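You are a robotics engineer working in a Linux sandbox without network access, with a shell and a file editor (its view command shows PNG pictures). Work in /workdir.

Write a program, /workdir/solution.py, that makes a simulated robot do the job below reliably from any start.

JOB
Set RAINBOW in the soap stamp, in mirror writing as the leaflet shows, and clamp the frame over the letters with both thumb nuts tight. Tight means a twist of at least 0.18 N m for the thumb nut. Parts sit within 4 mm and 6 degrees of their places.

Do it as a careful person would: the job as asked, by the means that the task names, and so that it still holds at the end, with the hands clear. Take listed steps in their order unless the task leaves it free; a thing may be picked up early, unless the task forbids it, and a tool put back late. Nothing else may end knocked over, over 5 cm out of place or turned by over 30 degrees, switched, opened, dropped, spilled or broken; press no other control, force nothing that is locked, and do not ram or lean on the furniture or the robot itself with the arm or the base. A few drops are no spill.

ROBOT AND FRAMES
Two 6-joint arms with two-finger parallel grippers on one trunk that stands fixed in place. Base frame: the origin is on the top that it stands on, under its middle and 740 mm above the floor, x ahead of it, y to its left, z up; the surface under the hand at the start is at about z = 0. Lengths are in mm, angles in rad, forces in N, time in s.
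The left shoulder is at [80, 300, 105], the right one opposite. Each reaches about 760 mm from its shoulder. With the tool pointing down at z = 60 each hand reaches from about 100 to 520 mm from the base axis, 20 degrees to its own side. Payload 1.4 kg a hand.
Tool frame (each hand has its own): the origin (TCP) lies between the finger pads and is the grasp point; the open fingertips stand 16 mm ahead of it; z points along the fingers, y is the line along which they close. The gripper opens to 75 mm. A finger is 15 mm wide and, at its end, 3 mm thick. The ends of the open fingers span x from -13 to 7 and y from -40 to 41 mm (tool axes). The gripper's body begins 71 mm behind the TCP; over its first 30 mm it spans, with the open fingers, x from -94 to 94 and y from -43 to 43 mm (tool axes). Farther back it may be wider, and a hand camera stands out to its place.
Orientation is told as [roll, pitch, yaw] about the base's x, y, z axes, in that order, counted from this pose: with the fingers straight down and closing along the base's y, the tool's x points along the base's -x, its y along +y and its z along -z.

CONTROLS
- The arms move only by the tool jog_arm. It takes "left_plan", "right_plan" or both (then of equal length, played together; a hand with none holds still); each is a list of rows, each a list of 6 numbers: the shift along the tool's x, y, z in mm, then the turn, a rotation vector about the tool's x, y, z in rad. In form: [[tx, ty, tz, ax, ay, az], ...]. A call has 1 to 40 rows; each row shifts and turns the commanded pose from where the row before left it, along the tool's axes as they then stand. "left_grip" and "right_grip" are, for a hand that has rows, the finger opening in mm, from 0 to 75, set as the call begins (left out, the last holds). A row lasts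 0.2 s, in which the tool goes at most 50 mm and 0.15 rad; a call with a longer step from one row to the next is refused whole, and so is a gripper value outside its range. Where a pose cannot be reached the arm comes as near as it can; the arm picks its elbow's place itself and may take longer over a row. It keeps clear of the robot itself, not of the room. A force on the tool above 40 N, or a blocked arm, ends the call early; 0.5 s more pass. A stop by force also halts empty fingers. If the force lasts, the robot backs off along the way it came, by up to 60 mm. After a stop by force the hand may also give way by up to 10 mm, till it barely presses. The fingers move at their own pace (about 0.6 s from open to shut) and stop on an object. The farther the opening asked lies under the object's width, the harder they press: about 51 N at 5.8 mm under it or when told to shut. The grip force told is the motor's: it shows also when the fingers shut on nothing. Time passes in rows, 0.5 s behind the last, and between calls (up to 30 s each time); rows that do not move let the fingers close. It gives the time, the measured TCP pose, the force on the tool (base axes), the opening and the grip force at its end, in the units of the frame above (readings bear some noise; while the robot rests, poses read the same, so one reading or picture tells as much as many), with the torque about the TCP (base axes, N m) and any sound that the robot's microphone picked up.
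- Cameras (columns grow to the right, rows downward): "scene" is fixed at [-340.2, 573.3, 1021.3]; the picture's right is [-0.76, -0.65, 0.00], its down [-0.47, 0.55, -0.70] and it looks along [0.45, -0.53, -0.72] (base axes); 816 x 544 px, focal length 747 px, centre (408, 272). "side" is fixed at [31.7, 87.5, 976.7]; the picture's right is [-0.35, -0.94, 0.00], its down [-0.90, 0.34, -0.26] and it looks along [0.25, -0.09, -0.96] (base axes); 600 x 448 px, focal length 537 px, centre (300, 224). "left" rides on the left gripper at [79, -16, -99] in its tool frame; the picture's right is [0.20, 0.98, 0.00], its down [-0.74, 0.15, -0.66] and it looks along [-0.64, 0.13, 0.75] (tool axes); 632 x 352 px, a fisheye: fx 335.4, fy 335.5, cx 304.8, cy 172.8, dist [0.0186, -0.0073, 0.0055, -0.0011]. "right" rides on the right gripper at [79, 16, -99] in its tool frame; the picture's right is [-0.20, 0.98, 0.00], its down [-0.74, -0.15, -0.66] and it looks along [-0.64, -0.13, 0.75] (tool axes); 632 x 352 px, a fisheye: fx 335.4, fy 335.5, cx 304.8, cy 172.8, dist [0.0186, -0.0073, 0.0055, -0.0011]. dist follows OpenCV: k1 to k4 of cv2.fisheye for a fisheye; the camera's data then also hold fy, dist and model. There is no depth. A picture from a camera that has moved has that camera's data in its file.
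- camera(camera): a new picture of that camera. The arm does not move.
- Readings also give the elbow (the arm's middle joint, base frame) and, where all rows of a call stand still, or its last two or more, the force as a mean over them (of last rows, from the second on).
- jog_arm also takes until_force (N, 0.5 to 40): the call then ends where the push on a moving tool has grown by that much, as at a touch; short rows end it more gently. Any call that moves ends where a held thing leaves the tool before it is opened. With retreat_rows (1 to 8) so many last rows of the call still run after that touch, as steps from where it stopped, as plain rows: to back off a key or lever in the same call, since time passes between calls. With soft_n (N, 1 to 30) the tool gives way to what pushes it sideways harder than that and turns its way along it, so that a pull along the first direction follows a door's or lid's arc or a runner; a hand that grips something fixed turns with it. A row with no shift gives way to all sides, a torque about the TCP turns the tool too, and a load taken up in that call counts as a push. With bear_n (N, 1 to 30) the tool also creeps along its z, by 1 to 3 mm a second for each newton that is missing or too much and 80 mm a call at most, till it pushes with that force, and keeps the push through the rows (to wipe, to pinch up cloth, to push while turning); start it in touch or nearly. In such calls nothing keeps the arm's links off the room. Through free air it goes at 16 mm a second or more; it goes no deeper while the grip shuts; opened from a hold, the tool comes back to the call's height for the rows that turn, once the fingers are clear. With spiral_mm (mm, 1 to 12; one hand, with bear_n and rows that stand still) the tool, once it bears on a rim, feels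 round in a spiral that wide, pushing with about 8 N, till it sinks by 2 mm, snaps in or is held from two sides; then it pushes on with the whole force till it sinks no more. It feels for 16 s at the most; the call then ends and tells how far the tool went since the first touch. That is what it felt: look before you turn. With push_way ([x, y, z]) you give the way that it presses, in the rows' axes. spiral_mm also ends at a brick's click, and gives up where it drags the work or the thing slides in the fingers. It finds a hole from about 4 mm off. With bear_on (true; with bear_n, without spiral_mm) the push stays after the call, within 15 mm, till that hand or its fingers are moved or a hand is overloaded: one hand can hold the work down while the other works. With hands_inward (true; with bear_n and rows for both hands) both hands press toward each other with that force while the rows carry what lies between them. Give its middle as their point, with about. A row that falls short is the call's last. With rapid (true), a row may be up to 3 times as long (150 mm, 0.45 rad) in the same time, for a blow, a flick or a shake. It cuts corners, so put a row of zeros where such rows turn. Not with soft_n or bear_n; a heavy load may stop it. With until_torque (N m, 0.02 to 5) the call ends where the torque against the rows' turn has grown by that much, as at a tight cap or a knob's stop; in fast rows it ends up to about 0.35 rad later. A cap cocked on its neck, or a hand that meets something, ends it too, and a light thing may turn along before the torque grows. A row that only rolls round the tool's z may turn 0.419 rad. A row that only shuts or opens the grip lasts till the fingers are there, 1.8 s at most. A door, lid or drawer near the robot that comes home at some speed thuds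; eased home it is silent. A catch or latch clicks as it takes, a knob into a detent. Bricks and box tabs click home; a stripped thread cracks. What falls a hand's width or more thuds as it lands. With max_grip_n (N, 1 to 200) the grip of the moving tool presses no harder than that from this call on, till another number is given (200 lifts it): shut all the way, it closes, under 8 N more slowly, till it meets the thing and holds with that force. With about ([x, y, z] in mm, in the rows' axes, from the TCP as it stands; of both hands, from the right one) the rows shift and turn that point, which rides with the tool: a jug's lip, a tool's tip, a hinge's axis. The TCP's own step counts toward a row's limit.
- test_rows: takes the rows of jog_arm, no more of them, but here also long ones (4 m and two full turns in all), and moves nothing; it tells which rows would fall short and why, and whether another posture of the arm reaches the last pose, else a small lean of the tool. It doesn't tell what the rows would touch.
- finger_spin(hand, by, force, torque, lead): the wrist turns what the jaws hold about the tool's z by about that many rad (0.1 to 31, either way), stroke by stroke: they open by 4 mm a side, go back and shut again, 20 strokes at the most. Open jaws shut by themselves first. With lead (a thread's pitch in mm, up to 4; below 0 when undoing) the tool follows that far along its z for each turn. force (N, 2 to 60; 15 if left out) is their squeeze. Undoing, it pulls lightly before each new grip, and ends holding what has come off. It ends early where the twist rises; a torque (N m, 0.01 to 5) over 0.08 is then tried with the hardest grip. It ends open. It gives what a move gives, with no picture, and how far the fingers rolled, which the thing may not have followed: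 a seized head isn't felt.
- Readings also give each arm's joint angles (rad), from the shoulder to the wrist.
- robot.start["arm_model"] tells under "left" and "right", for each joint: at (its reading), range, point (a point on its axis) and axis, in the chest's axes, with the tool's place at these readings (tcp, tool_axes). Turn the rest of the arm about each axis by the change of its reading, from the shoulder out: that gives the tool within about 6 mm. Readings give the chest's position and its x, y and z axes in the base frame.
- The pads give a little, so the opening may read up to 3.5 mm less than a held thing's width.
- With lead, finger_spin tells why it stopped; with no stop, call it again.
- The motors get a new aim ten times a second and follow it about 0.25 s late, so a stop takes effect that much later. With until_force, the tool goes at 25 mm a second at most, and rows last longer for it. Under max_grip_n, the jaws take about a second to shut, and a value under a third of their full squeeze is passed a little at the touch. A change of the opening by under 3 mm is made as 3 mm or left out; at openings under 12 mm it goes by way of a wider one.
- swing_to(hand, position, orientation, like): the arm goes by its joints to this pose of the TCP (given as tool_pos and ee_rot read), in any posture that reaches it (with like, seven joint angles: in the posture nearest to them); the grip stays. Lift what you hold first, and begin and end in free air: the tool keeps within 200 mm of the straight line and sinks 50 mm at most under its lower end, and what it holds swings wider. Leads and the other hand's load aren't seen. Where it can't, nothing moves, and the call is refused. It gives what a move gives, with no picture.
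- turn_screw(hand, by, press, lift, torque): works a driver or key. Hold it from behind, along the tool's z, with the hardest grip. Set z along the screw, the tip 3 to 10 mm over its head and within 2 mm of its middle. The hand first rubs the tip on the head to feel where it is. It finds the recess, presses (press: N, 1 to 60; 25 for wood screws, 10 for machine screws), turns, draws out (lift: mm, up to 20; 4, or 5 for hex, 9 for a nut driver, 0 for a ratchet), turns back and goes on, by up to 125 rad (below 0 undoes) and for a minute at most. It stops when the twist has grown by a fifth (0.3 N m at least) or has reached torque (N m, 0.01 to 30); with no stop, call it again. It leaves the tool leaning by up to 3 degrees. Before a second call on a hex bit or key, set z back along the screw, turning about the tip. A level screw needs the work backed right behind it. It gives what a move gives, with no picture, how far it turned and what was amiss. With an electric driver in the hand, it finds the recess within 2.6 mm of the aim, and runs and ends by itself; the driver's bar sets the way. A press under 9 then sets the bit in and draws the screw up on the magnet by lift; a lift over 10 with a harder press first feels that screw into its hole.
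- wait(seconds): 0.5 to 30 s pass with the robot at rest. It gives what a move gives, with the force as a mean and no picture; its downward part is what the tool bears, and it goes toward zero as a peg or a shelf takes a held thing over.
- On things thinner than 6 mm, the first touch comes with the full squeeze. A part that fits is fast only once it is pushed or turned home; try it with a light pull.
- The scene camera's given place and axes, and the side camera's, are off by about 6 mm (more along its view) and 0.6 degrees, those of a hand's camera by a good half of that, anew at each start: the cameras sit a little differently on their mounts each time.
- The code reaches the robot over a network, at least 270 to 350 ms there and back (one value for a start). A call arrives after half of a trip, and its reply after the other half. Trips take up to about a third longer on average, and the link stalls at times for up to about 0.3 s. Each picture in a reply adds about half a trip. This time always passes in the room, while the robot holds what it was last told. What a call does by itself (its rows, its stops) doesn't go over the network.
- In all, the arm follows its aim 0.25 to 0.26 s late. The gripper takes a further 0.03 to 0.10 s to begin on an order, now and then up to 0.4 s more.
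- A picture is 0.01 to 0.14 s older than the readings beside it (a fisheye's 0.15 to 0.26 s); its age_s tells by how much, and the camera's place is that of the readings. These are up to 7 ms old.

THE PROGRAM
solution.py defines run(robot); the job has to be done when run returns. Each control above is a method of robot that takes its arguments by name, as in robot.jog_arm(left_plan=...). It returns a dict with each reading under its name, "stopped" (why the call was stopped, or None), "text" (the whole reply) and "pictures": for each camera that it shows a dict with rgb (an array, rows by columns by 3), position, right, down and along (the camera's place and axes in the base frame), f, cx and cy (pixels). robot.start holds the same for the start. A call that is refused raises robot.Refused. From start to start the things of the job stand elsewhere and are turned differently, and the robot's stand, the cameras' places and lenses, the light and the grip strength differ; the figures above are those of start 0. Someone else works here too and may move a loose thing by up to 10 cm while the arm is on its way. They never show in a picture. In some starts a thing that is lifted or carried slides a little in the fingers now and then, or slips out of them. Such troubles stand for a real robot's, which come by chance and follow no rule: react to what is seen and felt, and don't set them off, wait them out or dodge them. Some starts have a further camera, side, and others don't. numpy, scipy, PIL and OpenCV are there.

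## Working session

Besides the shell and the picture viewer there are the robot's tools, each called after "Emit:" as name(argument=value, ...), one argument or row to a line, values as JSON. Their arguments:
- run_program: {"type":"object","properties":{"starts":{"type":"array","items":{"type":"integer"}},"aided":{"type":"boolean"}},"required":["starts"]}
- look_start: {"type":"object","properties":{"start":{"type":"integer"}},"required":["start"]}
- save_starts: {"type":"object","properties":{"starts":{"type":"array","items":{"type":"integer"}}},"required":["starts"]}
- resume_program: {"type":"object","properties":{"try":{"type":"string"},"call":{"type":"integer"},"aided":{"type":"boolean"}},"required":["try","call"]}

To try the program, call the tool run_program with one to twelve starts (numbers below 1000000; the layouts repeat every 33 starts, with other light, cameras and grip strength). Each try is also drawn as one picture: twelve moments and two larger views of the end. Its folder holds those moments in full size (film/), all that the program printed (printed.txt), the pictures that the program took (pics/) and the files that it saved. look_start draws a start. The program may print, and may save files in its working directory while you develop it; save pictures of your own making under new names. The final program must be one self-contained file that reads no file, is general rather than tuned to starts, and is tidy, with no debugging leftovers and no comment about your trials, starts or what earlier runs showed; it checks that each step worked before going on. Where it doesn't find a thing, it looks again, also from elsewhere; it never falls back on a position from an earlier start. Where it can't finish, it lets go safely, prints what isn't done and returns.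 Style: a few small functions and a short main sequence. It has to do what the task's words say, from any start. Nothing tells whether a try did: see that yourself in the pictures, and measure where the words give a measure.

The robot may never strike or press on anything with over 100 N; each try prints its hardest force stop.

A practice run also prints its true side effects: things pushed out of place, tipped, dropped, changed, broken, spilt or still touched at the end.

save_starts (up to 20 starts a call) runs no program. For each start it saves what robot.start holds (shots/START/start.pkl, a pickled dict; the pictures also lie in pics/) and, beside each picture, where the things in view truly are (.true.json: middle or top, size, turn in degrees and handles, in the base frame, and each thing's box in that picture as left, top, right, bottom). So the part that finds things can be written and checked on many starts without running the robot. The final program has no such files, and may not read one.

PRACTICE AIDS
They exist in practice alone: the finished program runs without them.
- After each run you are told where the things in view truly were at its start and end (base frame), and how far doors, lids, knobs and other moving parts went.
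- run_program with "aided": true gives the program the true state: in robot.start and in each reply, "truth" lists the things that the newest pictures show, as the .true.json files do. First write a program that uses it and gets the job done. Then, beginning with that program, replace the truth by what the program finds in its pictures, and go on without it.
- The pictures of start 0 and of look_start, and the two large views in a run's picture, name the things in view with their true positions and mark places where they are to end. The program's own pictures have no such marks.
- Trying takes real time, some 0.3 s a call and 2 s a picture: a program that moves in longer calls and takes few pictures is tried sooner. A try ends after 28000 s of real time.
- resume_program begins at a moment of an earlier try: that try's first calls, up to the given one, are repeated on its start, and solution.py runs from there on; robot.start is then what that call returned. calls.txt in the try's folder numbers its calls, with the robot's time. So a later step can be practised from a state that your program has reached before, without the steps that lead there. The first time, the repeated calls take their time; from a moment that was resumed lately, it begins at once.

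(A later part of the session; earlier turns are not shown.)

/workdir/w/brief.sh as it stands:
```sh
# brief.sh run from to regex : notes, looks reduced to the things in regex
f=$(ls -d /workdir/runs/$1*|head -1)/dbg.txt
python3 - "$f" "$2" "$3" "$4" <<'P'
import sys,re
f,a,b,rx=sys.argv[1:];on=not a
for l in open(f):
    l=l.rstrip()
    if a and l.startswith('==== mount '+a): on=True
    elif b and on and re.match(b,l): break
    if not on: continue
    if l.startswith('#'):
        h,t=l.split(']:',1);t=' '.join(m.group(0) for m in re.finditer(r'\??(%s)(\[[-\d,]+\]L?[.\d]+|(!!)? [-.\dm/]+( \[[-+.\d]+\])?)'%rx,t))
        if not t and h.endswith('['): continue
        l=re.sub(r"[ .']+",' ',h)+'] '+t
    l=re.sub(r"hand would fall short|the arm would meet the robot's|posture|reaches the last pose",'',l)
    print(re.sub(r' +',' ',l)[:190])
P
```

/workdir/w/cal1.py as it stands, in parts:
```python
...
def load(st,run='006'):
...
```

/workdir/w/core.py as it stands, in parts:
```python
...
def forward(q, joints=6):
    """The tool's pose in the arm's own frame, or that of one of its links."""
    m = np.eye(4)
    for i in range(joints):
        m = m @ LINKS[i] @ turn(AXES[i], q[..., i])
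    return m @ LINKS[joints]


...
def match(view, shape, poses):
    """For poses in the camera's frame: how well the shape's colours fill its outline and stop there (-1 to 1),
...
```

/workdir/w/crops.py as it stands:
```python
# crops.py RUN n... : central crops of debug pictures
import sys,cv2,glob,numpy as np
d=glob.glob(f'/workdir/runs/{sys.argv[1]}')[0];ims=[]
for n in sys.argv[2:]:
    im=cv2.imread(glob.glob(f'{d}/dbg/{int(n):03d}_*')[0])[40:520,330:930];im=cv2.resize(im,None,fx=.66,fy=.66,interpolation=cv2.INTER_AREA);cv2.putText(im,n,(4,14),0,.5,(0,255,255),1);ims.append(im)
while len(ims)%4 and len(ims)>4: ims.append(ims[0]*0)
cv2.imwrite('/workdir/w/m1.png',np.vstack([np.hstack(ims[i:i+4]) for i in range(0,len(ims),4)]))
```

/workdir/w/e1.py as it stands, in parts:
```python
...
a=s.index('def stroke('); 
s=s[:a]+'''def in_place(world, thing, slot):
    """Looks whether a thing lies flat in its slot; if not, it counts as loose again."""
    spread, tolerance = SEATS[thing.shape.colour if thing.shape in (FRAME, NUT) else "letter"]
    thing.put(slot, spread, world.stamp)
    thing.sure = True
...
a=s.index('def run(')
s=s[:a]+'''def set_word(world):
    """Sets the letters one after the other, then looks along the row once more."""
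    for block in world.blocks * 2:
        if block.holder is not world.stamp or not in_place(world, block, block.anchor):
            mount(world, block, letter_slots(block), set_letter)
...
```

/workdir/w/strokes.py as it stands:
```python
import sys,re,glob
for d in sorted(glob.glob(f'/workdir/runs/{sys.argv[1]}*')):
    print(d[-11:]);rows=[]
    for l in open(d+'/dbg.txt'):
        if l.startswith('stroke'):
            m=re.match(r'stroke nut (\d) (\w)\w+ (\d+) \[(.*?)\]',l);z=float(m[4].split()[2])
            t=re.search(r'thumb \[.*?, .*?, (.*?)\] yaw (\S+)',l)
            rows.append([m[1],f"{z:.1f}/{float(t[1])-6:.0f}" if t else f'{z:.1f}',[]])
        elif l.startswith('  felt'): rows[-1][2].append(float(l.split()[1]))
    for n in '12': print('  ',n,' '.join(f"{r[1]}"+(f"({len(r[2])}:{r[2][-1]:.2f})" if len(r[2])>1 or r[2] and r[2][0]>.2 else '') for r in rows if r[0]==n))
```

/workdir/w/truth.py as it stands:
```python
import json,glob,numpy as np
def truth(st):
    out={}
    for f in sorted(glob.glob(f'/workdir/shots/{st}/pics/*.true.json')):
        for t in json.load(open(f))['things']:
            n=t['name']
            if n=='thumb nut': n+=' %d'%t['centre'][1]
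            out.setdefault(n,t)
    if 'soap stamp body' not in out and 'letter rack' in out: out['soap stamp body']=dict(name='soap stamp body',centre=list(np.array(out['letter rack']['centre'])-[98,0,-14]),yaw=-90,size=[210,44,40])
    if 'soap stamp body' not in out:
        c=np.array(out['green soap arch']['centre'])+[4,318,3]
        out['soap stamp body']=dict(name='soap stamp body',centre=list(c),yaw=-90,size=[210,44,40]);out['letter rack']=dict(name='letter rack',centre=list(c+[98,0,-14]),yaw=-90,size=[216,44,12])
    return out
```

```bash
cd /workdir/w; sh brief.sh 039_start22 "frame" "" "frame|stamp" | head -60; python strokes.py 039
```

```text
==== mount frame at call 291
plan frame right 2 direct cost=4.5 direct=4.5 least=4.2 tool=[[0.0, 0.0, -1.0], [-0.0, 0.0, 18.0]]
#59 c294 look r [ 286 -314 73 ] [ frame ] frame .93m.69/.71/.94/0
grip frame [-0.17 0.14 -0.43 0. -0. -0. ] [0.4, -0.7, 8.6]
#60 c304 look r [ 205 -140 91 ] [ frame , stamp ] frame .94m.76/.72/.74/2
hold frame 39.3 [-0.85 -0.12 -0.22 -0.01 0.01 -0. ]
#61 c306 look r [ 204 -142 73 ] [ frame , stamp ] frame .81m.71/.72/.82/1
hold frame 39.3 [-0.82 -0.35 -0.17 -0.02 0.01 -0. ]
hooked [ 1.1 0.86 15.92 0. 0. -0.01]
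#62 c309 look r [ 213 -140 56 ] [ frame , stamp ] frame .92m.67/.46/.91/0
hold frame 39.3 [-0.98 -0.47 0.09 -0.02 0.01 -0. ]
studs [ 0.3 -0.79 9.85 0. 0. -0.01]
shaken [ 0.52 -0.77 8.87 -0. 0.01 -0. ]
pressed [ 1.01 -0.67 -0.74 0. 0. -0. ] [-1.4, 2.5, 8.1]
#63 c315 look r [ 214 -140 88 ] [ frame , stamp ] frame .79m.59/.38/.86/2
after frame True [ 1.86 0.17 -2.9 0.01 -0. -0. ]
plan frame right 2 direct cost=5.3 direct=5.3 least=4.2 tool=[[0.0, 0.0, -1.0], [-0.0, 0.0, 18.0]]
#64 c318 look r [ 214 -136 92 ] [ frame ] stamp!! .19m.26/.18/.85/6 frame .79m.59/.41/.52/0 ?frame[215,-140].59 ?frame[183,-139].44
grip frame [-0.18 0.6 5.29 -0. 0. 0. ] [0.6, -1.2, 3.0]
trouble the fingers missed frame
#65 c328 look r [ 214 -135 115 ] [ frame ] stamp!! .10m.28/.42/.66/5 ?frame[215,-141].65 ?frame[216,-177].45
#66 c331 look r [ 214 -136 115 ] [ frame ] stamp!! .11m.27/.35/.52/6 ?frame[214,-143].59 ?frame[214,-104].43 ?frame[248,-139].42
#67 c334 look r [ 214 -136 117 ] [ frame ] stamp!! .07m.26/.49/.40/1 ?frame[214,-141].67 ?frame[215,-83].40
#68 c337 look r [260 -29 176 ] [] stamp!! .12m.34/.59/.46/0 ?frame[215,-141].70 ?frame[213,-148].67 ?frame[214,-107].51 ?frame[213,-176].47
#71 c346 look r [111 21 166 ] [] stamp!! -.00m.20/.46/.70/1 ?frame[215,-141].62 ?frame[216,-140].62 ?frame[215,-140].62 ?frame[215,-126].54 ?frame[215,-125].53
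#73 c353 look r [ 69 -120 176 ] [] ?frame[216,-150].66 ?frame[216,-149].66 ?frame[217,-164].54 ?frame[18,96].48 ?frame[250,-82].41
#74 c356 look r [ 209 -187 180 ] [] stamp!! .16m.28/.33/.45/2 ?frame[215,-136].62 ?frame[215,-140].61 ?frame[215,-190].54 ?frame[215,-111].50 ?frame[37,-270].41
#75 c359 look r [ 231 -310 177 ] [] ?frame[216,-138].70 ?frame[216,-162].58 ?frame[216,-199].46
#76 c362 look r [ 205 -351 178 ] [] ?frame[205,-572].39
#81 c377 look l [296 117 166 ] [] ?frame[214,-97].49 ?frame[222,-15].44
#82 c380 look l [264 43 168 ] [] ?frame[213,-115].43
#83 c383 look l [144 9 162 ] [] ?frame[216,-142].71 ?frame[216,-142].71 ?frame[213,-92].42
#84 c386 look l [ 29 124 170 ] [] ?frame[37,-95].47
#92 c410 look r [307 -68 179 ] [] stamp!! .22m.39/.46/.74/6 ?frame[214,-142].69 ?frame[215,-92].50 ?frame[213,-176].49
#94 c416 look r [282 -49 178 ] [] stamp!! .02m.19/.26/.46/2
#95 c419 look r [175 12 169 ] [] stamp!! .11m.30/.57/.65/11 ?frame[216,-141].72 ?frame[216,-156].65 ?frame[215,-96].40
#96 c422 look r [ -5 -95 177 ] [] ?frame[62,79].41
#97 c425 look r [ 105 -134 173 ] [] stamp!! .09m.20/.30/.63/7 ?frame[216,-138].58 ?frame[-8,94].40
#98 c428 look r [ 202 -194 175 ] [] stamp!! .09m.28/.28/.72/1 ?frame[215,-132].61 ?frame[216,-107].55 ?frame[212,-199].52 ?frame[217,-83].46
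#99 c431 look r [ 258 -317 189 ] [] ?frame[216,-164].54 ?frame[216,-162].53
#105 c450 look l [288 105 166 ] [] ?frame[214,-144].67 ?frame[214,-137].65 ?frame[214,-138].64
#106 c453 look l [302 94 168 ] [] ?frame[214,-112].52
#107 c456 look l [156 12 164 ] [] ?frame[216,-142].73 ?frame[214,-121].57
#108 c459 look l [ 1 108 172 ] [] ?frame[55,-81].44
trouble frame is nowhere to be seen
#116 c482 look r [ 213 -134 113 ] [ frame ] stamp!! .10m.27/.44/.66/4 ?frame[215,-142].65 ?frame[215,-197].39
#117 c485 look r [ 213 -133 114 ] [ frame ] stamp!! .10m.27/.36/.68/8 ?frame[215,-142].60 ?frame[183,-127].42
#118 c488 look r [ 218 -135 116 ] [ frame ] stamp!! .03m.26/.46/.34/2 ?frame[215,-140].67 ?frame[216,-173].42 ?frame[215,-89].41
#119 c491 look r [348 -84 187 ] [] stamp!! .16m.37/.63/.67/12 ?frame[213,-140].75 ?frame[213,-123].59 ?frame[214,-124].58 ?frame[213,-161].58 ?frame[514,-204].54 frame .46m.53/.97/.63/6
#122 c500 look r [128 27 169 ] [] ?frame[215,-141].71 ?frame[214,-122].59 ?frame[214,-112].46 ?frame[212,-212].46
#123 c503 look r [ 7 -96 176 ] [] ?frame[220,-144].61 ?frame[55,84].42
#124 c506 look r [ 74 -130 172 ] [] stamp!! .08m.27/.69/.53/3 ?frame[217,-152].60 ?frame[218,-134].58 ?frame[216,-273].46 ?frame[17,100].45 ?frame[217,-75].41
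#125 c509 look r [ 180 -183 173 ] [] stamp!! .08m.25/.32/.51/6 ?frame[215,-140].60 ?frame[216,-129].56 ?frame[214,-170].49 ?frame[215,-90].44
#126 c512 look r [ 244 -357 185 ] [] ?frame[214,-160].59
#132 c530 look l [280 97 166 ] [] ?frame[213,-143].68 ?frame[214,-136].64 ?frame[213,-75].43 ?frame[214,-47].40
#133 c533 look l [258 31 174 ] [] ?frame[213,-113].43
#134 c536 look l [ 98 -16 164 ] [] ?frame[217,-143].65 ?frame[256,-119].41
#137 c545 look l [211 196 176 ] [] ?frame[34,265].40
#143 c563 look r [318 -82 177 ] [] stamp!! .19m.33/.37/.67/14 ?frame[213,-142].66 ?frame[214,-183].40
#146 c572 look r [131 20 167 ] [] stamp!! .11m.26/.46/.55/3 ?frame[216,-140].68 ?frame[216,-140].67 ?frame[214,-155].62
039_start19
   1 37.4/37 36.0/36 34.9/35 33.0/35 35.3/34 32.0/33 31.7/33 32.8/32(17:0.04) 32.1/31(17:0.12) 32.1/31(10:0.52) 32.0/31(1:0.47) 32.1/31(1:0.51) 31.9/31(1:0.52)
   2 37.5/37 35.9/36 34.3/35 32.3/35 35.7/34 32.4/33 31.6/33 32.3/32(18:0.11) 30.9/31(18:0.12) 30.7/31(3:0.59) 31.5/31(12:0.66) 30.1/30(1:0.86)
039_start20
   1 37.7/37 35.2/36 36.0/35 35.2/35 33.7/34 34.1/33 33.8/33 31.7/32(18:0.07) 29.3/31(18:0.10) 28.8/31(3:0.46) 28.6/30(1:0.82)
   2 37.8/37 36.8/36 35.6/35 35.5/35 34.9/34 34.3/33 33.9/33 33.1/32(17:0.06) 32.7/31(17:0.18) 31.4/31(4:0.46)
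039_start21
   1 37.5/37 36.9/36 36.7/35 35.9/35 35.2/34 34.8/33 34.2/33 30.9/32(17:0.08) 30.3/31(17:0.13) 29.6/31(12:0.51) 29.5/30(2:0.65) 28.6/30(2:0.69)
   2 38.0/37 37.2/36 36.8/35 36.4/35 35.7/34 35.2/33 34.5/33 34.0/32(17:0.06) 33.0/32(17:0.10) 32.4/31(6:0.47) 32.2/31(2:0.49)
039_start22
   1 
   2 
039_start23
   1 
   2 
039_start25
   1 37.5/37 36.8/36 36.1/35 35.5/35 34.9/34 34.3/33 33.5/33 32.8/32(18:0.10) 32.4/31(18:0.07) 31.6/31(5:0.56) 31.6/30(2:0.51) 28.8/30 28.1/30(2:0.65)
   2 37.7/37 36.5/36 36.1/35 35.5/35 35.0/34 34.0/33 33.6/33 33.0/32(17:0.09) 32.1/32(17:0.10) 31.8/31(6:0.46) 31.7/31(2:0.48) 32.0/31(3:0.63) 31.1/31(1:0.54)
039_start26
   1 37.7/37 35.9/36 35.5/35 34.6/35 34.7/34 34.0/33 32.8/33 32.1/32(17:0.10) 31.1/32(17:0.07) 30.8/31(14:0.47) 31.0/30(1:0.62)
   2 37.0/37 35.6/36 35.4/35 34.5/35 33.7/34 32.7/33 33.8/33 32.8/32(17:0.09) 31.6/31(17:0.09) 29.5/31(4:0.46) 30.6/31(1:0.49)
039_start30
   1 35.9/37 34.3/36 35.6/35 33.2/35 34.8/34 30.8/33 29.9/33 31.4/32(18:0.06) 30.9/31(18:0.10) 28.6/31(5:0.58) 28.3/30(1:0.46)
   2 34.8/37 37.0/36 34.0/35 35.6/35 32.6/34 34.6/33 34.2/33 32.6/32(17:0.08) 28.5/32(17:0.13) 31.1/31(5:0.47)
```

```bash
cd /workdir; cat > w/after.py <<'E'
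import re,glob,numpy as np
np.set_printoptions(linewidth=200,suppress=True,precision=2)
D={}
for d in sorted(glob.glob(f'/workdir/runs/03[2-9]*')+glob.glob(f'/workdir/runs/04*')):
    try: L=open(d+'/dbg.txt').readlines()
    except: continue
    for l in L:
        m=re.match(r'after (.*) (True|False) \[(.*)\]',l)
        if m:
            k='letter' if len(m[1])==1 else m[1][:3];v=np.array(m[3].split(),float)
            D.setdefault(k,[]).append((d[-11:],m[1],m[2],v))
tol=dict(letter=[6,2,2,.1,.2,.2],fra=[2.5,2.5,2.5,.08,.03,.05],nut=[3,3,3,.2,.2,4])
for k,R in D.items():
    V=np.array([r[3] for r in R if r[2]=='True']);print(k,len(R),'mean',V.mean(0),'sd',V.std(0))
    for r in R:
        if r[2]=='False' or np.any(abs(r[3])>.7*np.array(tol[k])): print('   ',*r)
E
python w/after.py
```

```text
letter 168 mean [-0.1   0.03  0.01  0.    0.   -0.01] sd [1.33 0.6  0.03 0.   0.04 0.02]
    /032_start9 N True [-3.74 -0.68  0.18 -0.    0.17 -0.05]
    036_start28 O True [ 4.89 -0.41  0.07 -0.   -0.09 -0.01]
    039_start23 I True [-5.17  0.05 -0.   -0.    0.04  0.01]
    039_start26 I True [-0.46 -0.35  0.16  0.   -0.15 -0.03]
fra 24 mean [ 0.23  0.02 -0.8   0.    0.    0.  ] sd [0.78 0.63 1.21 0.02 0.01 0.  ]
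    037_start11 frame True [-0.63  0.09 -2.13 -0.02  0.01 -0.  ]
    039_start19 frame True [ 1.15  0.81 -1.09 -0.01  0.03  0.  ]
    039_start20 frame True [ 0.7   0.47  4.17  0.01  0.05 -0.  ]
    039_start22 frame True [ 1.86  0.17 -2.9   0.01 -0.   -0.  ]
nut 41 mean [-0.16  0.52  0.43  0.01  0.01  0.  ] sd [0.55 0.51 0.36 0.02 0.02 0.  ]
    /032_start4 nut 1 False [ 0.  0. -0.  0.  0.  0.]
```

```bash
cd /workdir/w; sh brief.sh 039_start20 "frame" "==== mount nut" "frame|stamp" | head -40; python - <<'E'
import pickle
L=pickle.load(open('/workdir/runs/039_start20/log.pkl','rb'))
import re
for i,(n,k,r) in enumerate(L):
    if n=='camera' and 280<i<370:
        print(i,[(t['centre'],t['yaw'],t['tilt']) for t in r['truth'] if 'frame' in t['name']])
E
sh brief.sh 039_start19 "O" "==== mount W" "O|stamp" | head -60
```

```text
==== mount frame at call 261
plan frame right 2 direct cost=4.7 direct=4.7 least=4.2 tool=[[0.0, 0.0, -1.0], [-0.0, 0.0, 18.0]]
#56 c264 look r [ 236 -338 74 ] [ frame ] stamp .73m.50/.28/.90/2 frame .95m.75/.72/.91/3
grip frame [-0.15 -0.25 -0.05 0. -0. 0.01] [2.5, -1.5, 9.7]
#57 c273 look r [ 203 -147 90 ] [ frame , stamp ] frame .94m.74/.72/.86/4
hold frame 39.2 [ 1.85 -0.15 -0.45 -0. 0.01 -0. ]
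#58 c275 look r [ 204 -141 71 ] [ frame , stamp ] frame .81m.68/.71/.85/0
hold frame 39.2 [ 1.93 -0.16 -0.65 -0. 0.01 -0. ]
hooked [-8.41 1.28 20.07 0. 0.03 -0. ]
#59 c281 look r [ 213 -149 61 ] [ frame , stamp ] frame .90m.72/.74/.80/1
hold frame 39.2 [ 0.75 -0.31 -0.75 -0.01 0.01 -0. ]
studs [-6.98 0.84 19.49 -0. 0.03 -0. ]
shaken [-6.17 0.96 19.08 -0.01 0.03 0. ]
pressed [-5.03 -0.18 13.71 -0.01 0.02 0. ] [-0.8, 2.3, 20.5]
#60 c287 look r [ 202 -141 92 ] [ frame , stamp ] frame .92m.78/.83/.80/24
hold frame 39.2 [-5.37 -0.2 -1.2 -0.02 0.12 -0. ]
#61 c289 look r [ 204 -148 71 ] [ frame , stamp ] frame .84m.76/.84/.93/2
hold frame 39.2 [-7.22 -0.29 -0.78 -0.02 0.13 0. ]
hooked [-2.08 -0.72 17.78 -0.01 0. -0. ]
#62 c295 look r [ 214 -152 57 ] [ frame , stamp ] frame .92m.82/.84/.94/0
hold frame 39.2 [-7.24 -0.38 -0.66 -0.02 0.13 0. ]
studs [ 1.36 -0.07 10.95 -0. -0. -0. ]
shaken [ 1.21 0.1 9.45 -0. -0. 0. ]
pressed [ 0.95 -0.21 1.51 -0. -0.01 0. ] [-1.6, 0.6, 8.1]
#63 c301 look r [ 220 -150 92 ] [ frame , stamp ] frame .83m.62/.42/.67/5
after frame True [ 0.7 0.47 4.17 0.01 0.05 -0. ]
plan frame right 2 direct cost=5.2 direct=5.2 least=4.2 tool=[[0.0, 0.0, -1.0], [-0.0, 0.0, 18.0]]
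#64 c304 look r [ 214 -137 98 ] [ frame ] frame .78m.61/.45/.62/0 ?frame[214,-139].62 ?frame[215,-142].62 ?frame[214,-117].45
grip frame [-0.8 0.46 3.8 0. -0.01 -0. ] [0.1, 1.1, 2.1]
#65 c312 look r [ 205 -141 83 ] [ frame , stamp ] frame .90m.69/.71/.54/14
hold frame 39.4 [ 0.68 0.2 -5.05 -0. 0. -0.01]
#66 c314 look r [ 204 -143 67 ] [ frame , stamp ] frame .87m.72/.71/.65/17
hold frame 39.4 [-0.08 -0.19 -0.21 0. -0.02 -0.01]
hooked [-3.28 -0.34 19.71 -0.01 0.01 -0. ]
#67 c320 look r [ 214 -146 61 ] [ frame , stamp ] frame .94m.75/.68/.81/2
hold frame 39.4 [ 1.54 -0.41 0.01 0. -0.04 -0.01]
studs [ 4.86 -0.7 18.13 -0.01 -0.02 0. ]
shaken [ 4.23 -1.98 17.08 -0.01 -0.02 0. ]
pressed [ 3.74 -2.06 12.8 -0.02 -0.02 0. ] [-1.9, 2.5, 17.4]
#68 c326 look r [ 202 -141 93 ] [ frame , stamp ] frame .94m.73/.68/.56/4
281 [([215.0, -143.0, 46.0], -90.0, 2)]
287 [([208.0, -135.0, 79.0], -92.0, 19)]
289 [([210.0, -141.0, 59.0], -90.0, 19)]
295 [([216.0, -144.0, 44.0], -90.0, 2)]
301 [([216.0, -141.0, 27.0], -90.0, 0)]
304 [([216.0, -141.0, 27.0], -90.0, 0)]
312 [([211.0, -145.0, 71.0], -89.0, 18)]
314 [([210.0, -148.0, 54.0], -89.0, 19)]
320 [([216.0, -149.0, 47.0], -91.0, 2)]
326 [([208.0, -145.0, 80.0], -89.0, 20)]
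328 [([207.0, -143.0, 60.0], -88.0, 19)]
333 [([216.0, -142.0, 45.0], -91.0, 6)]
339 [([215.0, -142.0, 27.0], -90.0, 0)]
342 [([215.0, -142.0, 27.0], -90.0, 0)]
354 [([215.0, -142.0, 27.0], -90.0, 0)]
356 [([215.0, -142.0, 27.0], -90.0, 0)]
367 [([216.0, -141.0, 27.0], -90.0, 0)]
==== mount O at call 238
plan O right 1085 [ 365. -120. 0.] cost=8.4 direct=inf least=2.1 tool=[[-0.0, -0.5, -0.9], [0.0, 5.9, 29.2]]
 c239 test_rows: None |
 c240 test_rows: None |
 c241 test_rows: None |
 c242 test_rows: None |
 c243 test_rows: None |
 c244 test_rows: None |
trouble the robot is in the way of its right arm
plan O left 469 [140. -45. 0.] cost=8.8 direct=inf least=2.1 tool=[[0.0, 0.0, -1.0], [0.0, 1.5, 31.0]]
 c248 test_rows: None |
 c249 test_rows: None |
 c250 test_rows: None |
 c251 test_rows: None |
 c252 test_rows: None |
 c253 test_rows: None |
 c254 test_rows: None |
 c255 test_rows: None |
trouble the robot is in the way of its left arm
plan O left 793 [140. -75. 0.] cost=8.9 direct=inf least=2.1 tool=[[-0.0, 0.0, -1.0], [-1.5, 0.0, 31.0]]
#50 c259 look l [157 258 85 ] [ O ] stamp .65m.52/.47/.91/2 O .63m.69/1/.76/2
grip O [ 0.09 0.11 -1.65 0. -0.01 0. ] [2.5, 1.0, 1.5]
#51 c267 look l [138 -74 66 ] [ O ] O .92m.75/.85/.73/1 stamp .72m.43/.18/.85/1
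hold O 19.0 [-0.49 -0.08 0.14 -0.01 0. -0. ]
#52 c271 look l [143 -77 74 ] [ O ] stamp .75m.43/.16/.73/1 O .87m.76/1/.62/2
plan O right 144 direct cost=2.3 direct=2.3 least=2.1 tool=[[0.0, 0.0, -1.0], [5.5, 0.0, 31.0]]
#53 c278 look r [133 -69 84 ] [ O ] stamp .70m.43/.26/.75/2 O .66m.69/1/.78/0
grip O [-2.15 0.15 -1.51 0. -0.01 -0. ] [0.7, -3.5, -0.5]
#54 c289 look r [214 98 83 ] [ O , stamp ] O .90m.79/.96/.70/2 stamp .89m.53/.22/.86/2
hold O 19.0 [ 1.89 0.14 0.33 0. -0.02 -0. ]
#55 c291 look r [212 95 58 ] [ O , stamp ] O .92m.77/.83/.83/0 stamp .95m.50/.21/.82/1
hold O 19.0 [ 1.53 0.18 0.09 0.01 -0.01 -0. ]
down [ 6.73 -3.23 9.15 -0.22 -0.02 0. ] [-0.1, -6.9, -2.2]
pressed [ 2.58 -3.11 3.97 -0.01 -0.03 0.01] [1.1, 6.1, 3.9]
#56 c300 look r [211 98 84 ] [ O , stamp ] O .90m.77/.95/.87/0 stamp .90m.53/.23/.90/0
hold O 19.0 [ 1.66 0.18 -0.08 0.01 -0.01 -0. ]
#57 c302 look r [212 96 62 ] [ O , stamp ] O .92m.79/.94/.86/0 stamp .94m.50/.19/.82/0
hold O 19.0 [ 1.75 0.2 -0.24 0.01 -0.01 -0. ]
down [ 5.33 -4.06 7.09 -0.21 -0.02 -0. ] [-0.6, -5.8, -2.3]
pressed [ 2.35 -2.08 4.91 -0.02 -0.03 0. ] [1.0, 7.7, 4.4]
#58 c308 look r [212 97 86 ] [ O , stamp ] O .89m.77/.95/.85/0 stamp .89m.53/.23/.93/0
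hold O 19.0 [ 1.7 0.14 -0.18 0.01 -0.01 -0. ]
#59 c310 look r [212 95 60 ] [ O , stamp ] O .92m.79/.91/.82/0 stamp .94m.49/.20/.79/1
hold O 19.0 [ 1.78 0.15 -0.38 0. -0.01 -0.01]
down [ 6.91 -3.67 10.84 -0.21 -0.03 -0. ] [-1.0, -7.4, -2.3]
pressed [ 1.86 -1.68 4.77 -0.01 -0.03 0. ] [1.7, 8.2, 3.0]
trouble O does not go into the pocket
#60 c320 look r [141 21 71 ] [ O ] O .91m.79/.96/.86/0 stamp .69m.54/.41/.92/3
hold O 19.0 [ 1.85 0.23 -0.42 0.01 -0.01 -0. ]
#61 c324 look r [141 26 85 ] [ O ] stamp .73m.52/.36/.88/2 O .70m.71/1/.82/1
plan O right 147 direct cost=3.6 direct=3.6 least=2.1 tool=[[0.0, 0.0, -1.0], [3.5, 0.0, 31.0]]
#62 c327 look r [141 19 88 ] [ O ] stamp .66m.52/.33/.96/3 O .80m.75/1/.79/0
grip O [ 0.33 0.02 -1.03 -0. -0. 0. ] [-1.0, -4.4, -0.1]
#63 c335 look r [211 95 89 ] [ O , stamp ] O .92m.77/.91/.80/3 stamp .89m.53/.25/.91/1
hold O 19.0 [ 0.06 -0.11 -0.32 -0. -0.01 -0.01]
#64 c337 look r [212 92 61 ] [ O , stamp ] O .95m.78/.86/.84/1 stamp .94m.48/.19/.81/3
hold O 19.0 [ 0.09 -0.1 -0.38 -0. -0.01 -0.02]
down [ 6.31 -4.48 7.11 -0.22 -0.02 0. ] [-1.4, -7.0, -2.1]
pressed [ 1.25 0.48 -0.33 -0. -0.02 0. ] [1.2, 7.2, 1.0]
#65 c346 look r [218 86 104 ] [ O , stamp ] stamp .98m.64/.35/.91/3 O .94m.63/.40/.81/2
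```

```bash
cd /workdir/w; python - <<'E'
import pickle,numpy as np
np.set_printoptions(linewidth=200,suppress=True,precision=3)
P=pickle.load(open('/workdir/runs/039_start20/plays.pkl','rb'))
from lib import forward
for c,side,q0,aim0,aims,q,f,k,t in P:
    if 272<=c<=286 or 312<=c<=322: print(c,len(aims),'q',q,'aim-q',(aims[-1]-q)*1000,'tool',forward(q)[:3,3].round(1),f)
E
python crops.py 039_start20 58 59 60 63
```

```text
272 18 q [ 1.09 -0.2   2.19  1.04  0.29 -0.52] aim-q [ 10.27  -6.74   2.73 -25.56  21.89 -20.44] tool [154.  147.3 -16.5] [0.4, -1.3, -0.4]
274 5 q [ 1.1  -0.16  2.24  0.95  0.3  -0.51] aim-q [  8.5    8.76  18.82 -28.83  18.     6.4 ] tool [155.9 153.4 -35.3] [0.4, -0.1, 2.0]
276 1 q [ 1.1  -0.17  2.25  0.95  0.29 -0.52] aim-q [  9.87 -23.    20.24 -31.21  21.09 -17.78] tool [155.9 153.2 -36. ] [1.8, 3.1, 0.7]
277 1 q [ 1.1  -0.17  2.25  0.95  0.3  -0.52] aim-q [  5.31 -26.38  23.62 -31.15  18.3  -18.68] tool [155.8 153.8 -35.5] [2.1, 3.4, 0.8]
278 1 q [ 1.1  -0.18  2.26  0.94  0.29 -0.52] aim-q [-14.79 -21.52  18.   -26.8  -15.58 -20.13] tool [154.6 152.8 -36.3] [0.7, 2.6, 0.2]
279 1 q [ 1.1  -0.17  2.26  0.94  0.29 -0.52] aim-q [-12.31   7.93 -17.56  14.5   18.5  -20.32] tool [155.4 151.9 -38. ] [-1.9, -1.5, -2.5]
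280 31 q [ 0.89  0.    2.1   1.09  0.03 -0.7 ] aim-q [ 13.3   20.24  12.72 -54.89 -36.66   9.48] tool [161.7 146.3 -45.5] [0.3, -2.5, 5.7]
282 11 q [ 0.9   0.    2.1   1.09  0.04 -0.69] aim-q [  8.81  23.42  35.97 -81.12 -40.62   7.01] tool [161.2 146.8 -46.3] [2.9, -0.1, 9.5]
283 27 q [ 0.9  -0.    2.11  1.08  0.04 -0.69] aim-q [ -7.64   7.44  21.23 -71.75 -40.52 -12.49] tool [161.  147.5 -46.7] [-0.8, -0.7, 6.9]
284 13 q [ 0.9   0.    2.12  1.05  0.04 -0.69] aim-q [ -14.71   44.57   59.93 -113.29  -40.54  -13.94] tool [162.  148.6 -52.2] [-0.8, 2.3, 20.5]
286 18 q [ 1.11 -0.19  2.18  1.04  0.3  -0.51] aim-q [  2.55   8.44  22.39 -32.79  20.08   3.29] tool [153.8 153.1 -13.9] [-0.3, -0.2, 1.2]
313 4 q [ 1.1  -0.16  2.25  0.95  0.3  -0.49] aim-q [ -5.64  13.41  17.96 -29.63  16.75   0.97] tool [155.5 151.2 -38.6] [-0.2, -0.3, 1.7]
315 1 q [ 1.1  -0.14  2.24  0.97  0.3  -0.49] aim-q [  6.11  10.7  -19.48  14.14  18.29  -1.8 ] tool [153.9 149.1 -38.6] [0.2, -4.2, -2.3]
316 1 q [ 1.1  -0.14  2.23  0.98  0.3  -0.49] aim-q [  4.96 -24.09 -19.25  14.57  20.21  -0.27] tool [154.2 150.9 -36.3] [0.6, -0.3, -3.2]
317 1 q [ 1.1  -0.14  2.23  0.98  0.3  -0.49] aim-q [-10.17 -26.13 -18.8   10.04  22.57   4.47] tool [154.1 150.  -35.5] [-0.8, 0.1, -3.0]
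318 1 q [ 1.1  -0.15  2.23  0.98  0.31 -0.49] aim-q [-11.32 -24.39 -17.1  -30.15  16.66   2.57] tool [155.1 150.1 -33.8] [-0.4, 1.1, -2.7]
319 33 q [ 0.9   0.02  2.08  1.1   0.04 -0.67] aim-q [  7.35  19.48  16.36 -35.5  -32.7   -0.29] tool [162.5 149.2 -44.9] [0.7, -1.3, 3.8]
321 9 q [ 0.92  0.04  2.06  1.09  0.04 -0.65] aim-q [  0.59  28.4    2.42 -38.26 -15.99  -0.4 ] tool [162.3 158.6 -46.3] [-1.9, -4.5, 4.9]
322 28 q [ 0.92  0.04  2.07  1.08  0.04 -0.66] aim-q [ -4.81  10.49  18.15 -20.28  18.41  -9.93] tool [163.5 157.9 -47.5] [-0.2, 0.9, 3.5]
```

View /workdir/w/m1.png

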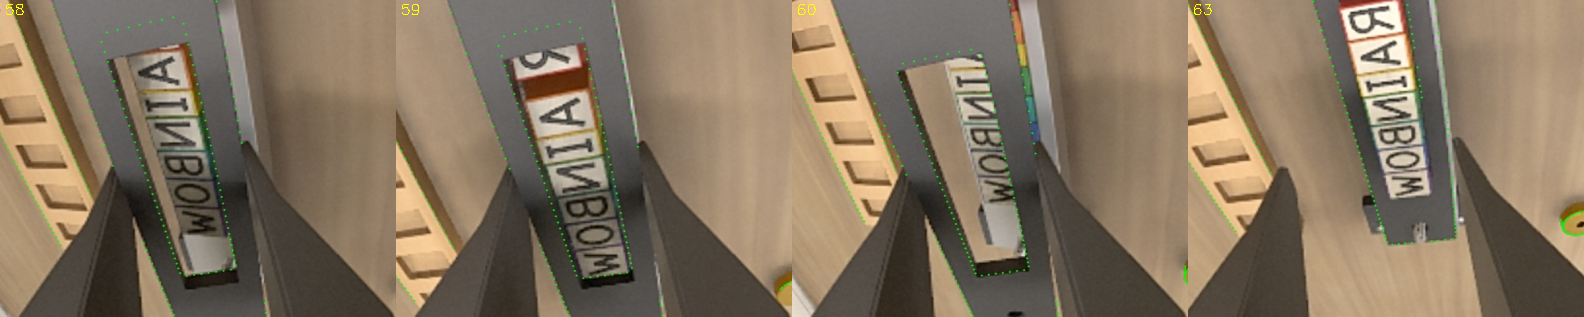

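```bash
cd /workdir/w; python - <<'E'
import pickle,numpy as np
np.set_printoptions(linewidth=200,suppress=True,precision=3)
P=pickle.load(open('/workdir/runs/039_start19/plays.pkl','rb'))
from lib import forward
for c,side,q0,aim0,aims,q,f,k,t in P:
    if 286<=c<=306 : print(c,len(aims),'q',q,'aim-q',((aims[-1]-q)*1000).round(),'tool',forward(q)[:3,3].round(1),f)
S=pickle.load(open('/workdir/runs/039_start19/states.pkl','rb'))[0]
for s in S:
    if s[0] in (20,30,40,54,63,80,100): a=s[4]['arms'][0];print(s[0],(a['band']*1000).round(1),(a['sag']*1000).round(1))
L=pickle.load(open('/workdir/runs/039_start19/log.pkl','rb'))
for i in (289,291,300,302,308,310,335,337,346):
    print(i,[(t['name'][:4],t['centre'],t['yaw'],t['tilt']) for t in L[i][2]['truth'] if t['name'][:6] in ('blue l','teal l')])
E
grep -hE "^down" ../runs/03[689]*/dbg.txt | tr -d '[],' | awk '{printf "%.0f ", $4}' ; echo;  grep -hE "^pressed" ../runs/03[689]*/dbg.txt | tr -d '[],' | awk '$4>2.8{print}'
```

```text
288 23 q [ 1.35  0.77  0.91  1.33  0.21 -0.22] aim-q [  9. -41.  14. -25.  19.  12.] tool [139.9 420.  -18.4] [3.1, 8.6, 1.5]
290 6 q [ 1.35  0.77  1.02  1.24  0.21 -0.2 ] aim-q [  3. -42.  15. -28.  19.  16.] tool [137.1 418.1 -43.5] [2.4, 8.0, 1.2]
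292 1 q [ 1.35  0.73  1.08  1.21  0.21 -0.2 ] aim-q [-16. -35.   4. -19. -23.  15.] tool [137.3 415.  -43.2] [1.0, 8.0, 0.6]
293 1 q [ 1.34  0.73  1.08  1.21  0.21 -0.2 ] aim-q [-15. -39.   5. -27. -26.  15.] tool [139.1 414.2 -43. ] [-0.2, 3.2, -1.2]
294 1 q [ 1.34  0.73  1.08  1.2   0.2  -0.19] aim-q [-12. -43.  15. -23. -21.  14.] tool [139.6 415.8 -43.6] [0.3, 8.3, 0.6]
295 1 q [ 1.34  0.73  1.08  1.2   0.2  -0.19] aim-q [  7. -42.  14.  10.  18. -22.] tool [138.7 414.3 -42.3] [1.0, 3.9, -1.7]
296 17 q [ 1.35  0.71  1.13  1.15  0.21 -0.2 ] aim-q [  1.  26. -17.  16.  12.  14.] tool [137.8 416.2 -44.1] [-0.1, -6.9, -2.2]
297 28 q [ 1.26  0.75  1.06  1.22  0.   -0.28] aim-q [-13. -27.  29. -17. -20. -15.] tool [146.  411.5 -49.5] [1.1, 6.1, 3.9]
299 14 q [ 1.35  0.77  0.91  1.34  0.2  -0.19] aim-q [  3. -43.  10. -17.  18.  14.] tool [137.3 420.5 -16.8] [1.9, 8.2, 1.2]
301 6 q [ 1.35  0.75  1.04  1.22  0.2  -0.2 ] aim-q [-15. -45.  25. -32.  13. -20.] tool [138.7 418.5 -39.4] [1.0, 8.2, 0.8]
303 1 q [ 1.34  0.74  1.07  1.21  0.2  -0.2 ] aim-q [-14. -44.  19. -32.  12.  16.] tool [139.5 415.1 -42.2] [0.5, 5.8, 1.4]
304 16 q [ 1.34  0.7   1.14  1.14  0.2  -0.2 ] aim-q [  6.  24. -24.  21. -12.  15.] tool [139.7 414.9 -46.8] [-0.6, -5.8, -2.3]
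305 28 q [ 1.26  0.74  1.07  1.22  0.01 -0.28] aim-q [-17. -27.  25. -15. -24. -21.] tool [145.3 411.2 -49.1] [1.0, 7.7, 4.4]
20 [11.5 20.8 18.3 21.  22.1 17.5] [ 0.9  2.8  5.3  0.7 -0.5  1.3]
30 [11.5 20.8 18.3 21.  22.1 17.5] [ 0.9  2.8  5.3  0.7 -0.5  1.3]
40 [11.  23.4 21.1 22.2 21.5 17.4] [1.4 2.9 3.4 4.7 1.7 2.8]
54 [10.4 23.1 20.5 20.1 19.6 17.4] [2.9 7.7 5.5 5.4 0.9 3.8]
63 [10.2 27.7 20.6 20.4 19.5 17.4] [ 5.5 10.8  5.4  5.2  1.9  3.7]
80 [ 9.4 27.2 21.1 20.8 19.2 17.8] [4.9 7.1 3.7 6.6 2.9 2.6]
100 [ 9.2 26.1 19.5 20.7 19.2 17.7] [3.5 3.6 1.2 6.2 2.9 2.7]
289 [('teal', [217.0, 69.0, 31.0], -90.0, 0), ('blue', [219.0, 91.0, 67.0], -89.0, 12)]
291 [('teal', [217.0, 69.0, 31.0], -90.0, 0), ('blue', [217.0, 88.0, 42.0], -90.0, 12)]
300 [('teal', [217.0, 69.0, 31.0], -90.0, 0), ('blue', [216.0, 91.0, 68.0], -90.0, 12)]
302 [('teal', [217.0, 69.0, 31.0], -90.0, 0), ('blue', [218.0, 90.0, 46.0], -90.0, 12)]
308 [('teal', [217.0, 69.0, 31.0], -90.0, 0), ('blue', [217.0, 90.0, 70.0], -90.0, 12)]
310 [('teal', [217.0, 69.0, 31.0], -90.0, 0), ('blue', [217.0, 89.0, 44.0], -90.0, 12)]
335 [('teal', [217.0, 69.0, 31.0], -90.0, 0), ('blue', [216.0, 92.0, 72.0], -88.0, 13)]
337 [('teal', [217.0, 69.0, 31.0], -90.0, 0), ('blue', [217.0, 90.0, 45.0], -89.0, 13)]
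346 [('teal', [218.0, 69.0, 31.0], -90.0, 0), ('blue', [217.0, 83.0, 31.0], -91.0, 0)]
3 3 4 4 4 3 3 3 3 3 2 4 3 4 4 3 4 4 5 1 6 6 6 8 7 8 3 4 3 4 2 2 2 1 1 2 2 2 2 3 2 1 3 3 3 2 2 2 2 3 2 2 2 2 3 3 3 3 3 3 4 4 4 2 3 5 4 3 3 3 1 2 1 2 2 1 4 4 5 6 6 9 7 11 7 6 2 5 4 4 4 3 3 1 3 3 2 3 2 3 3 2 3 2 2 2 1 1 2 3 2 3 3 2 2 3 2 2 2 2 3 3 2 2 2 3 3 3 4 4 3 3 3 
pressed -2.86  1.86  3.18  0.01  0.03  0.01 1.6 8.6 4.6
pressed  2.58 -3.11  3.97 -0.01 -0.03  0.01 1.1 6.1 3.9
pressed  2.35 -2.08  4.91 -0.02 -0.03  0.   1.0 7.7 4.4
pressed  1.86 -1.68  4.77 -0.01 -0.03  0.   1.7 8.2 3.0
pressed -5.03 -0.18 13.71 -0.01  0.02  0.   -0.8 2.3 20.5
pressed  3.74 -2.06 12.8  -0.02 -0.02  0.   -1.9 2.5 17.4
```

```bash
cd /workdir/w; cat > t23.py <<'E'
from lib import *
np.set_printoptions(precision=1)
A=[]
for r,d in enumerate(sorted(glob.glob('/workdir/runs/03[689]*'))):
    P=pickle.load(open(d+'/plays.pkl','rb'))
    for c,side,q0,aim0,aims,q,f,k,t in P:
        if len(aims)<4 or forward(q)[2,3]<-50 or 'max_grip_n' in k: continue
        last=aims[-1]-aims[-3];lead=aims[-1]-q
        w=forward(q,4)[:3,3];e=forward(q,2)[:3,3];tcp=forward(q)[:3,3]
        A.append([r*2+(side=='left'),np.hypot(*e[:2])*np.sign(q[1]+.07),np.hypot(*w[:2]),np.hypot(*tcp[:2]),*lead*1000,*np.where(abs(last)>.006,np.sign(last),0)*(np.sign(last)==np.sign(aims[-1]-aims[-2]))])
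A=np.array(A);print(A.shape)
for j in range(6):
    print('joint',j)
    for s in (1,-1):
        m=A[:,10+j]==s
        print('  ',s,[(lo,int((k:=m&(A[:,2]>=lo)&(A[:,2]<lo+50)).sum()),round(float(np.median(A[k,4+j])),1) if k.any() else None) for lo in range(100,500,50)])
# per run, shoulder
for r in np.unique(A[:,0]):
    m=(A[:,0]==r)&(A[:,11]!=0)
    if m.sum()<25: continue
    s=A[m,11];x=(A[m,2]-250)/100;M=np.c_[s,s*x,s*0+1,x];c=np.linalg.lstsq(M,A[m,5],rcond=None)[0];print(int(r),m.sum(),c,round(np.std(M@c-A[m,5]),1),round(np.std(M[:,[0,2]]@np.linalg.lstsq(M[:,[0,2]],A[m,5],rcond=None)[0]-A[m,5]),1))
E
python t23.py
```

```text
(2824, 16)
joint 0
   1 [(100, 4, 13.3), (150, 10, 19.1), (200, 28, 3.7), (250, 17, 4.6), (300, 24, 5.8), (350, 58, 10.9), (400, 6, 6.0), (450, 7, 8.6)]
   -1 [(100, 1, -10.8), (150, 9, -12.5), (200, 29, -16.3), (250, 9, -3.3), (300, 6, -10.1), (350, 3, 0.8), (400, 4, -7.8), (450, 4, -10.6)]
joint 1
   1 [(100, 11, 14.5), (150, 102, 12.2), (200, 145, 15.2), (250, 124, 18.4), (300, 106, 22.6), (350, 106, 23.1), (400, 60, 18.4), (450, 46, 28.3)]
   -1 [(100, 1, -15.6), (150, 1, -16.7), (200, 76, -19.9), (250, 106, -22.1), (300, 86, -26.6), (350, 103, -29.4), (400, 19, -32.1), (450, 37, -35.4)]
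joint 2
   1 [(100, 15, 11.9), (150, 105, 16.1), (200, 175, 15.0), (250, 161, 15.6), (300, 145, 13.9), (350, 224, 16.6), (400, 59, 14.8), (450, 40, 14.5)]
   -1 [(100, 2, -19.0), (150, 5, -27.6), (200, 72, -21.4), (250, 103, -21.9), (300, 84, -20.9), (350, 78, -23.3), (400, 87, -23.4), (450, 50, -23.3)]
joint 3
   1 [(100, 2, 20.8), (150, 5, 26.1), (200, 79, 22.8), (250, 103, 22.4), (300, 82, 22.1), (350, 75, 24.0), (400, 84, 23.9), (450, 50, 26.0)]
   -1 [(100, 15, -18.4), (150, 105, -22.2), (200, 168, -22.5), (250, 164, -23.2), (300, 144, -21.0), (350, 225, -22.0), (400, 58, -22.9), (450, 40, -23.9)]
joint 4
   1 [(100, 1, 5.9), (150, 13, 10.0), (200, 12, 16.4), (250, 11, 14.5), (300, 13, 13.6), (350, 16, 11.4), (400, 1, -7.3), (450, 4, 5.5)]
   -1 [(100, 0, None), (150, 2, -18.6), (200, 18, -17.3), (250, 6, -20.3), (300, 11, -20.1), (350, 14, -17.6), (400, 4, -20.5), (450, 1, 4.3)]
joint 5
   1 [(100, 4, 13.8), (150, 30, 4.4), (200, 42, -0.8), (250, 47, 4.5), (300, 41, 8.2), (350, 91, 9.3), (400, 18, 10.0), (450, 20, 14.8)]
   -1 [(100, 0, None), (150, 10, -17.5), (200, 29, -24.5), (250, 19, -18.1), (300, 18, -12.5), (350, 26, -15.9), (400, 18, -8.8), (450, 7, -8.7)]
2 25 [23.5 -2.3  4.  -8.4] 8.4 9.5
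3 43 [20.8  2.3 -0.4  1.7] 3.7 3.9
5 30 [22.7  0.4  1.3  0.5] 7.5 7.5
6 35 [16.6  8.  -7.4  6.3] 8.1 10.4
7 32 [20.5  2.3 -1.7 -2.4] 8.7 8.9
8 60 [23.9  4.1  4.6 -2.4] 11.1 11.4
10 59 [21.9  2.4  2.9 -3.4] 7.5 7.7
12 58 [17.4  7.6 -1.2 -2.6] 3.3 5.5
14 59 [21.8  3.7  0.3  0.4] 3.6 4.5
17 47 [ 14.3   5.1 -10.7   1.9] 7.2 8.6
18 52 [21.5  7.4 -2.   0.6] 7.9 9.5
20 63 [15.7  6.2 -5.8 -2.1] 4.2 5.7
22 38 [ 15.2   7.2 -10.6   1.2] 11.0 11.5
23 54 [15.2  5.7 -7.6  0.8] 6.6 8.1
24 60 [17.3  4.5 -3.2 -3.4] 4.4 5.0
26 67 [18.2  6.2 -7.4 -0.1] 5.5 6.7
28 29 [15.   5.6 -3.2 -1.3] 4.4 5.3
32 77 [21.1  4.  -1.9 -1.6] 5.4 6.3
34 26 [16.3  4.6 -7.1 -2. ] 12.1 12.4
35 33 [18.6  8.8 -1.2 -1.8] 6.1 7.5
36 53 [18.9 -0.1 -4.1 -2.3] 6.5 6.7
```

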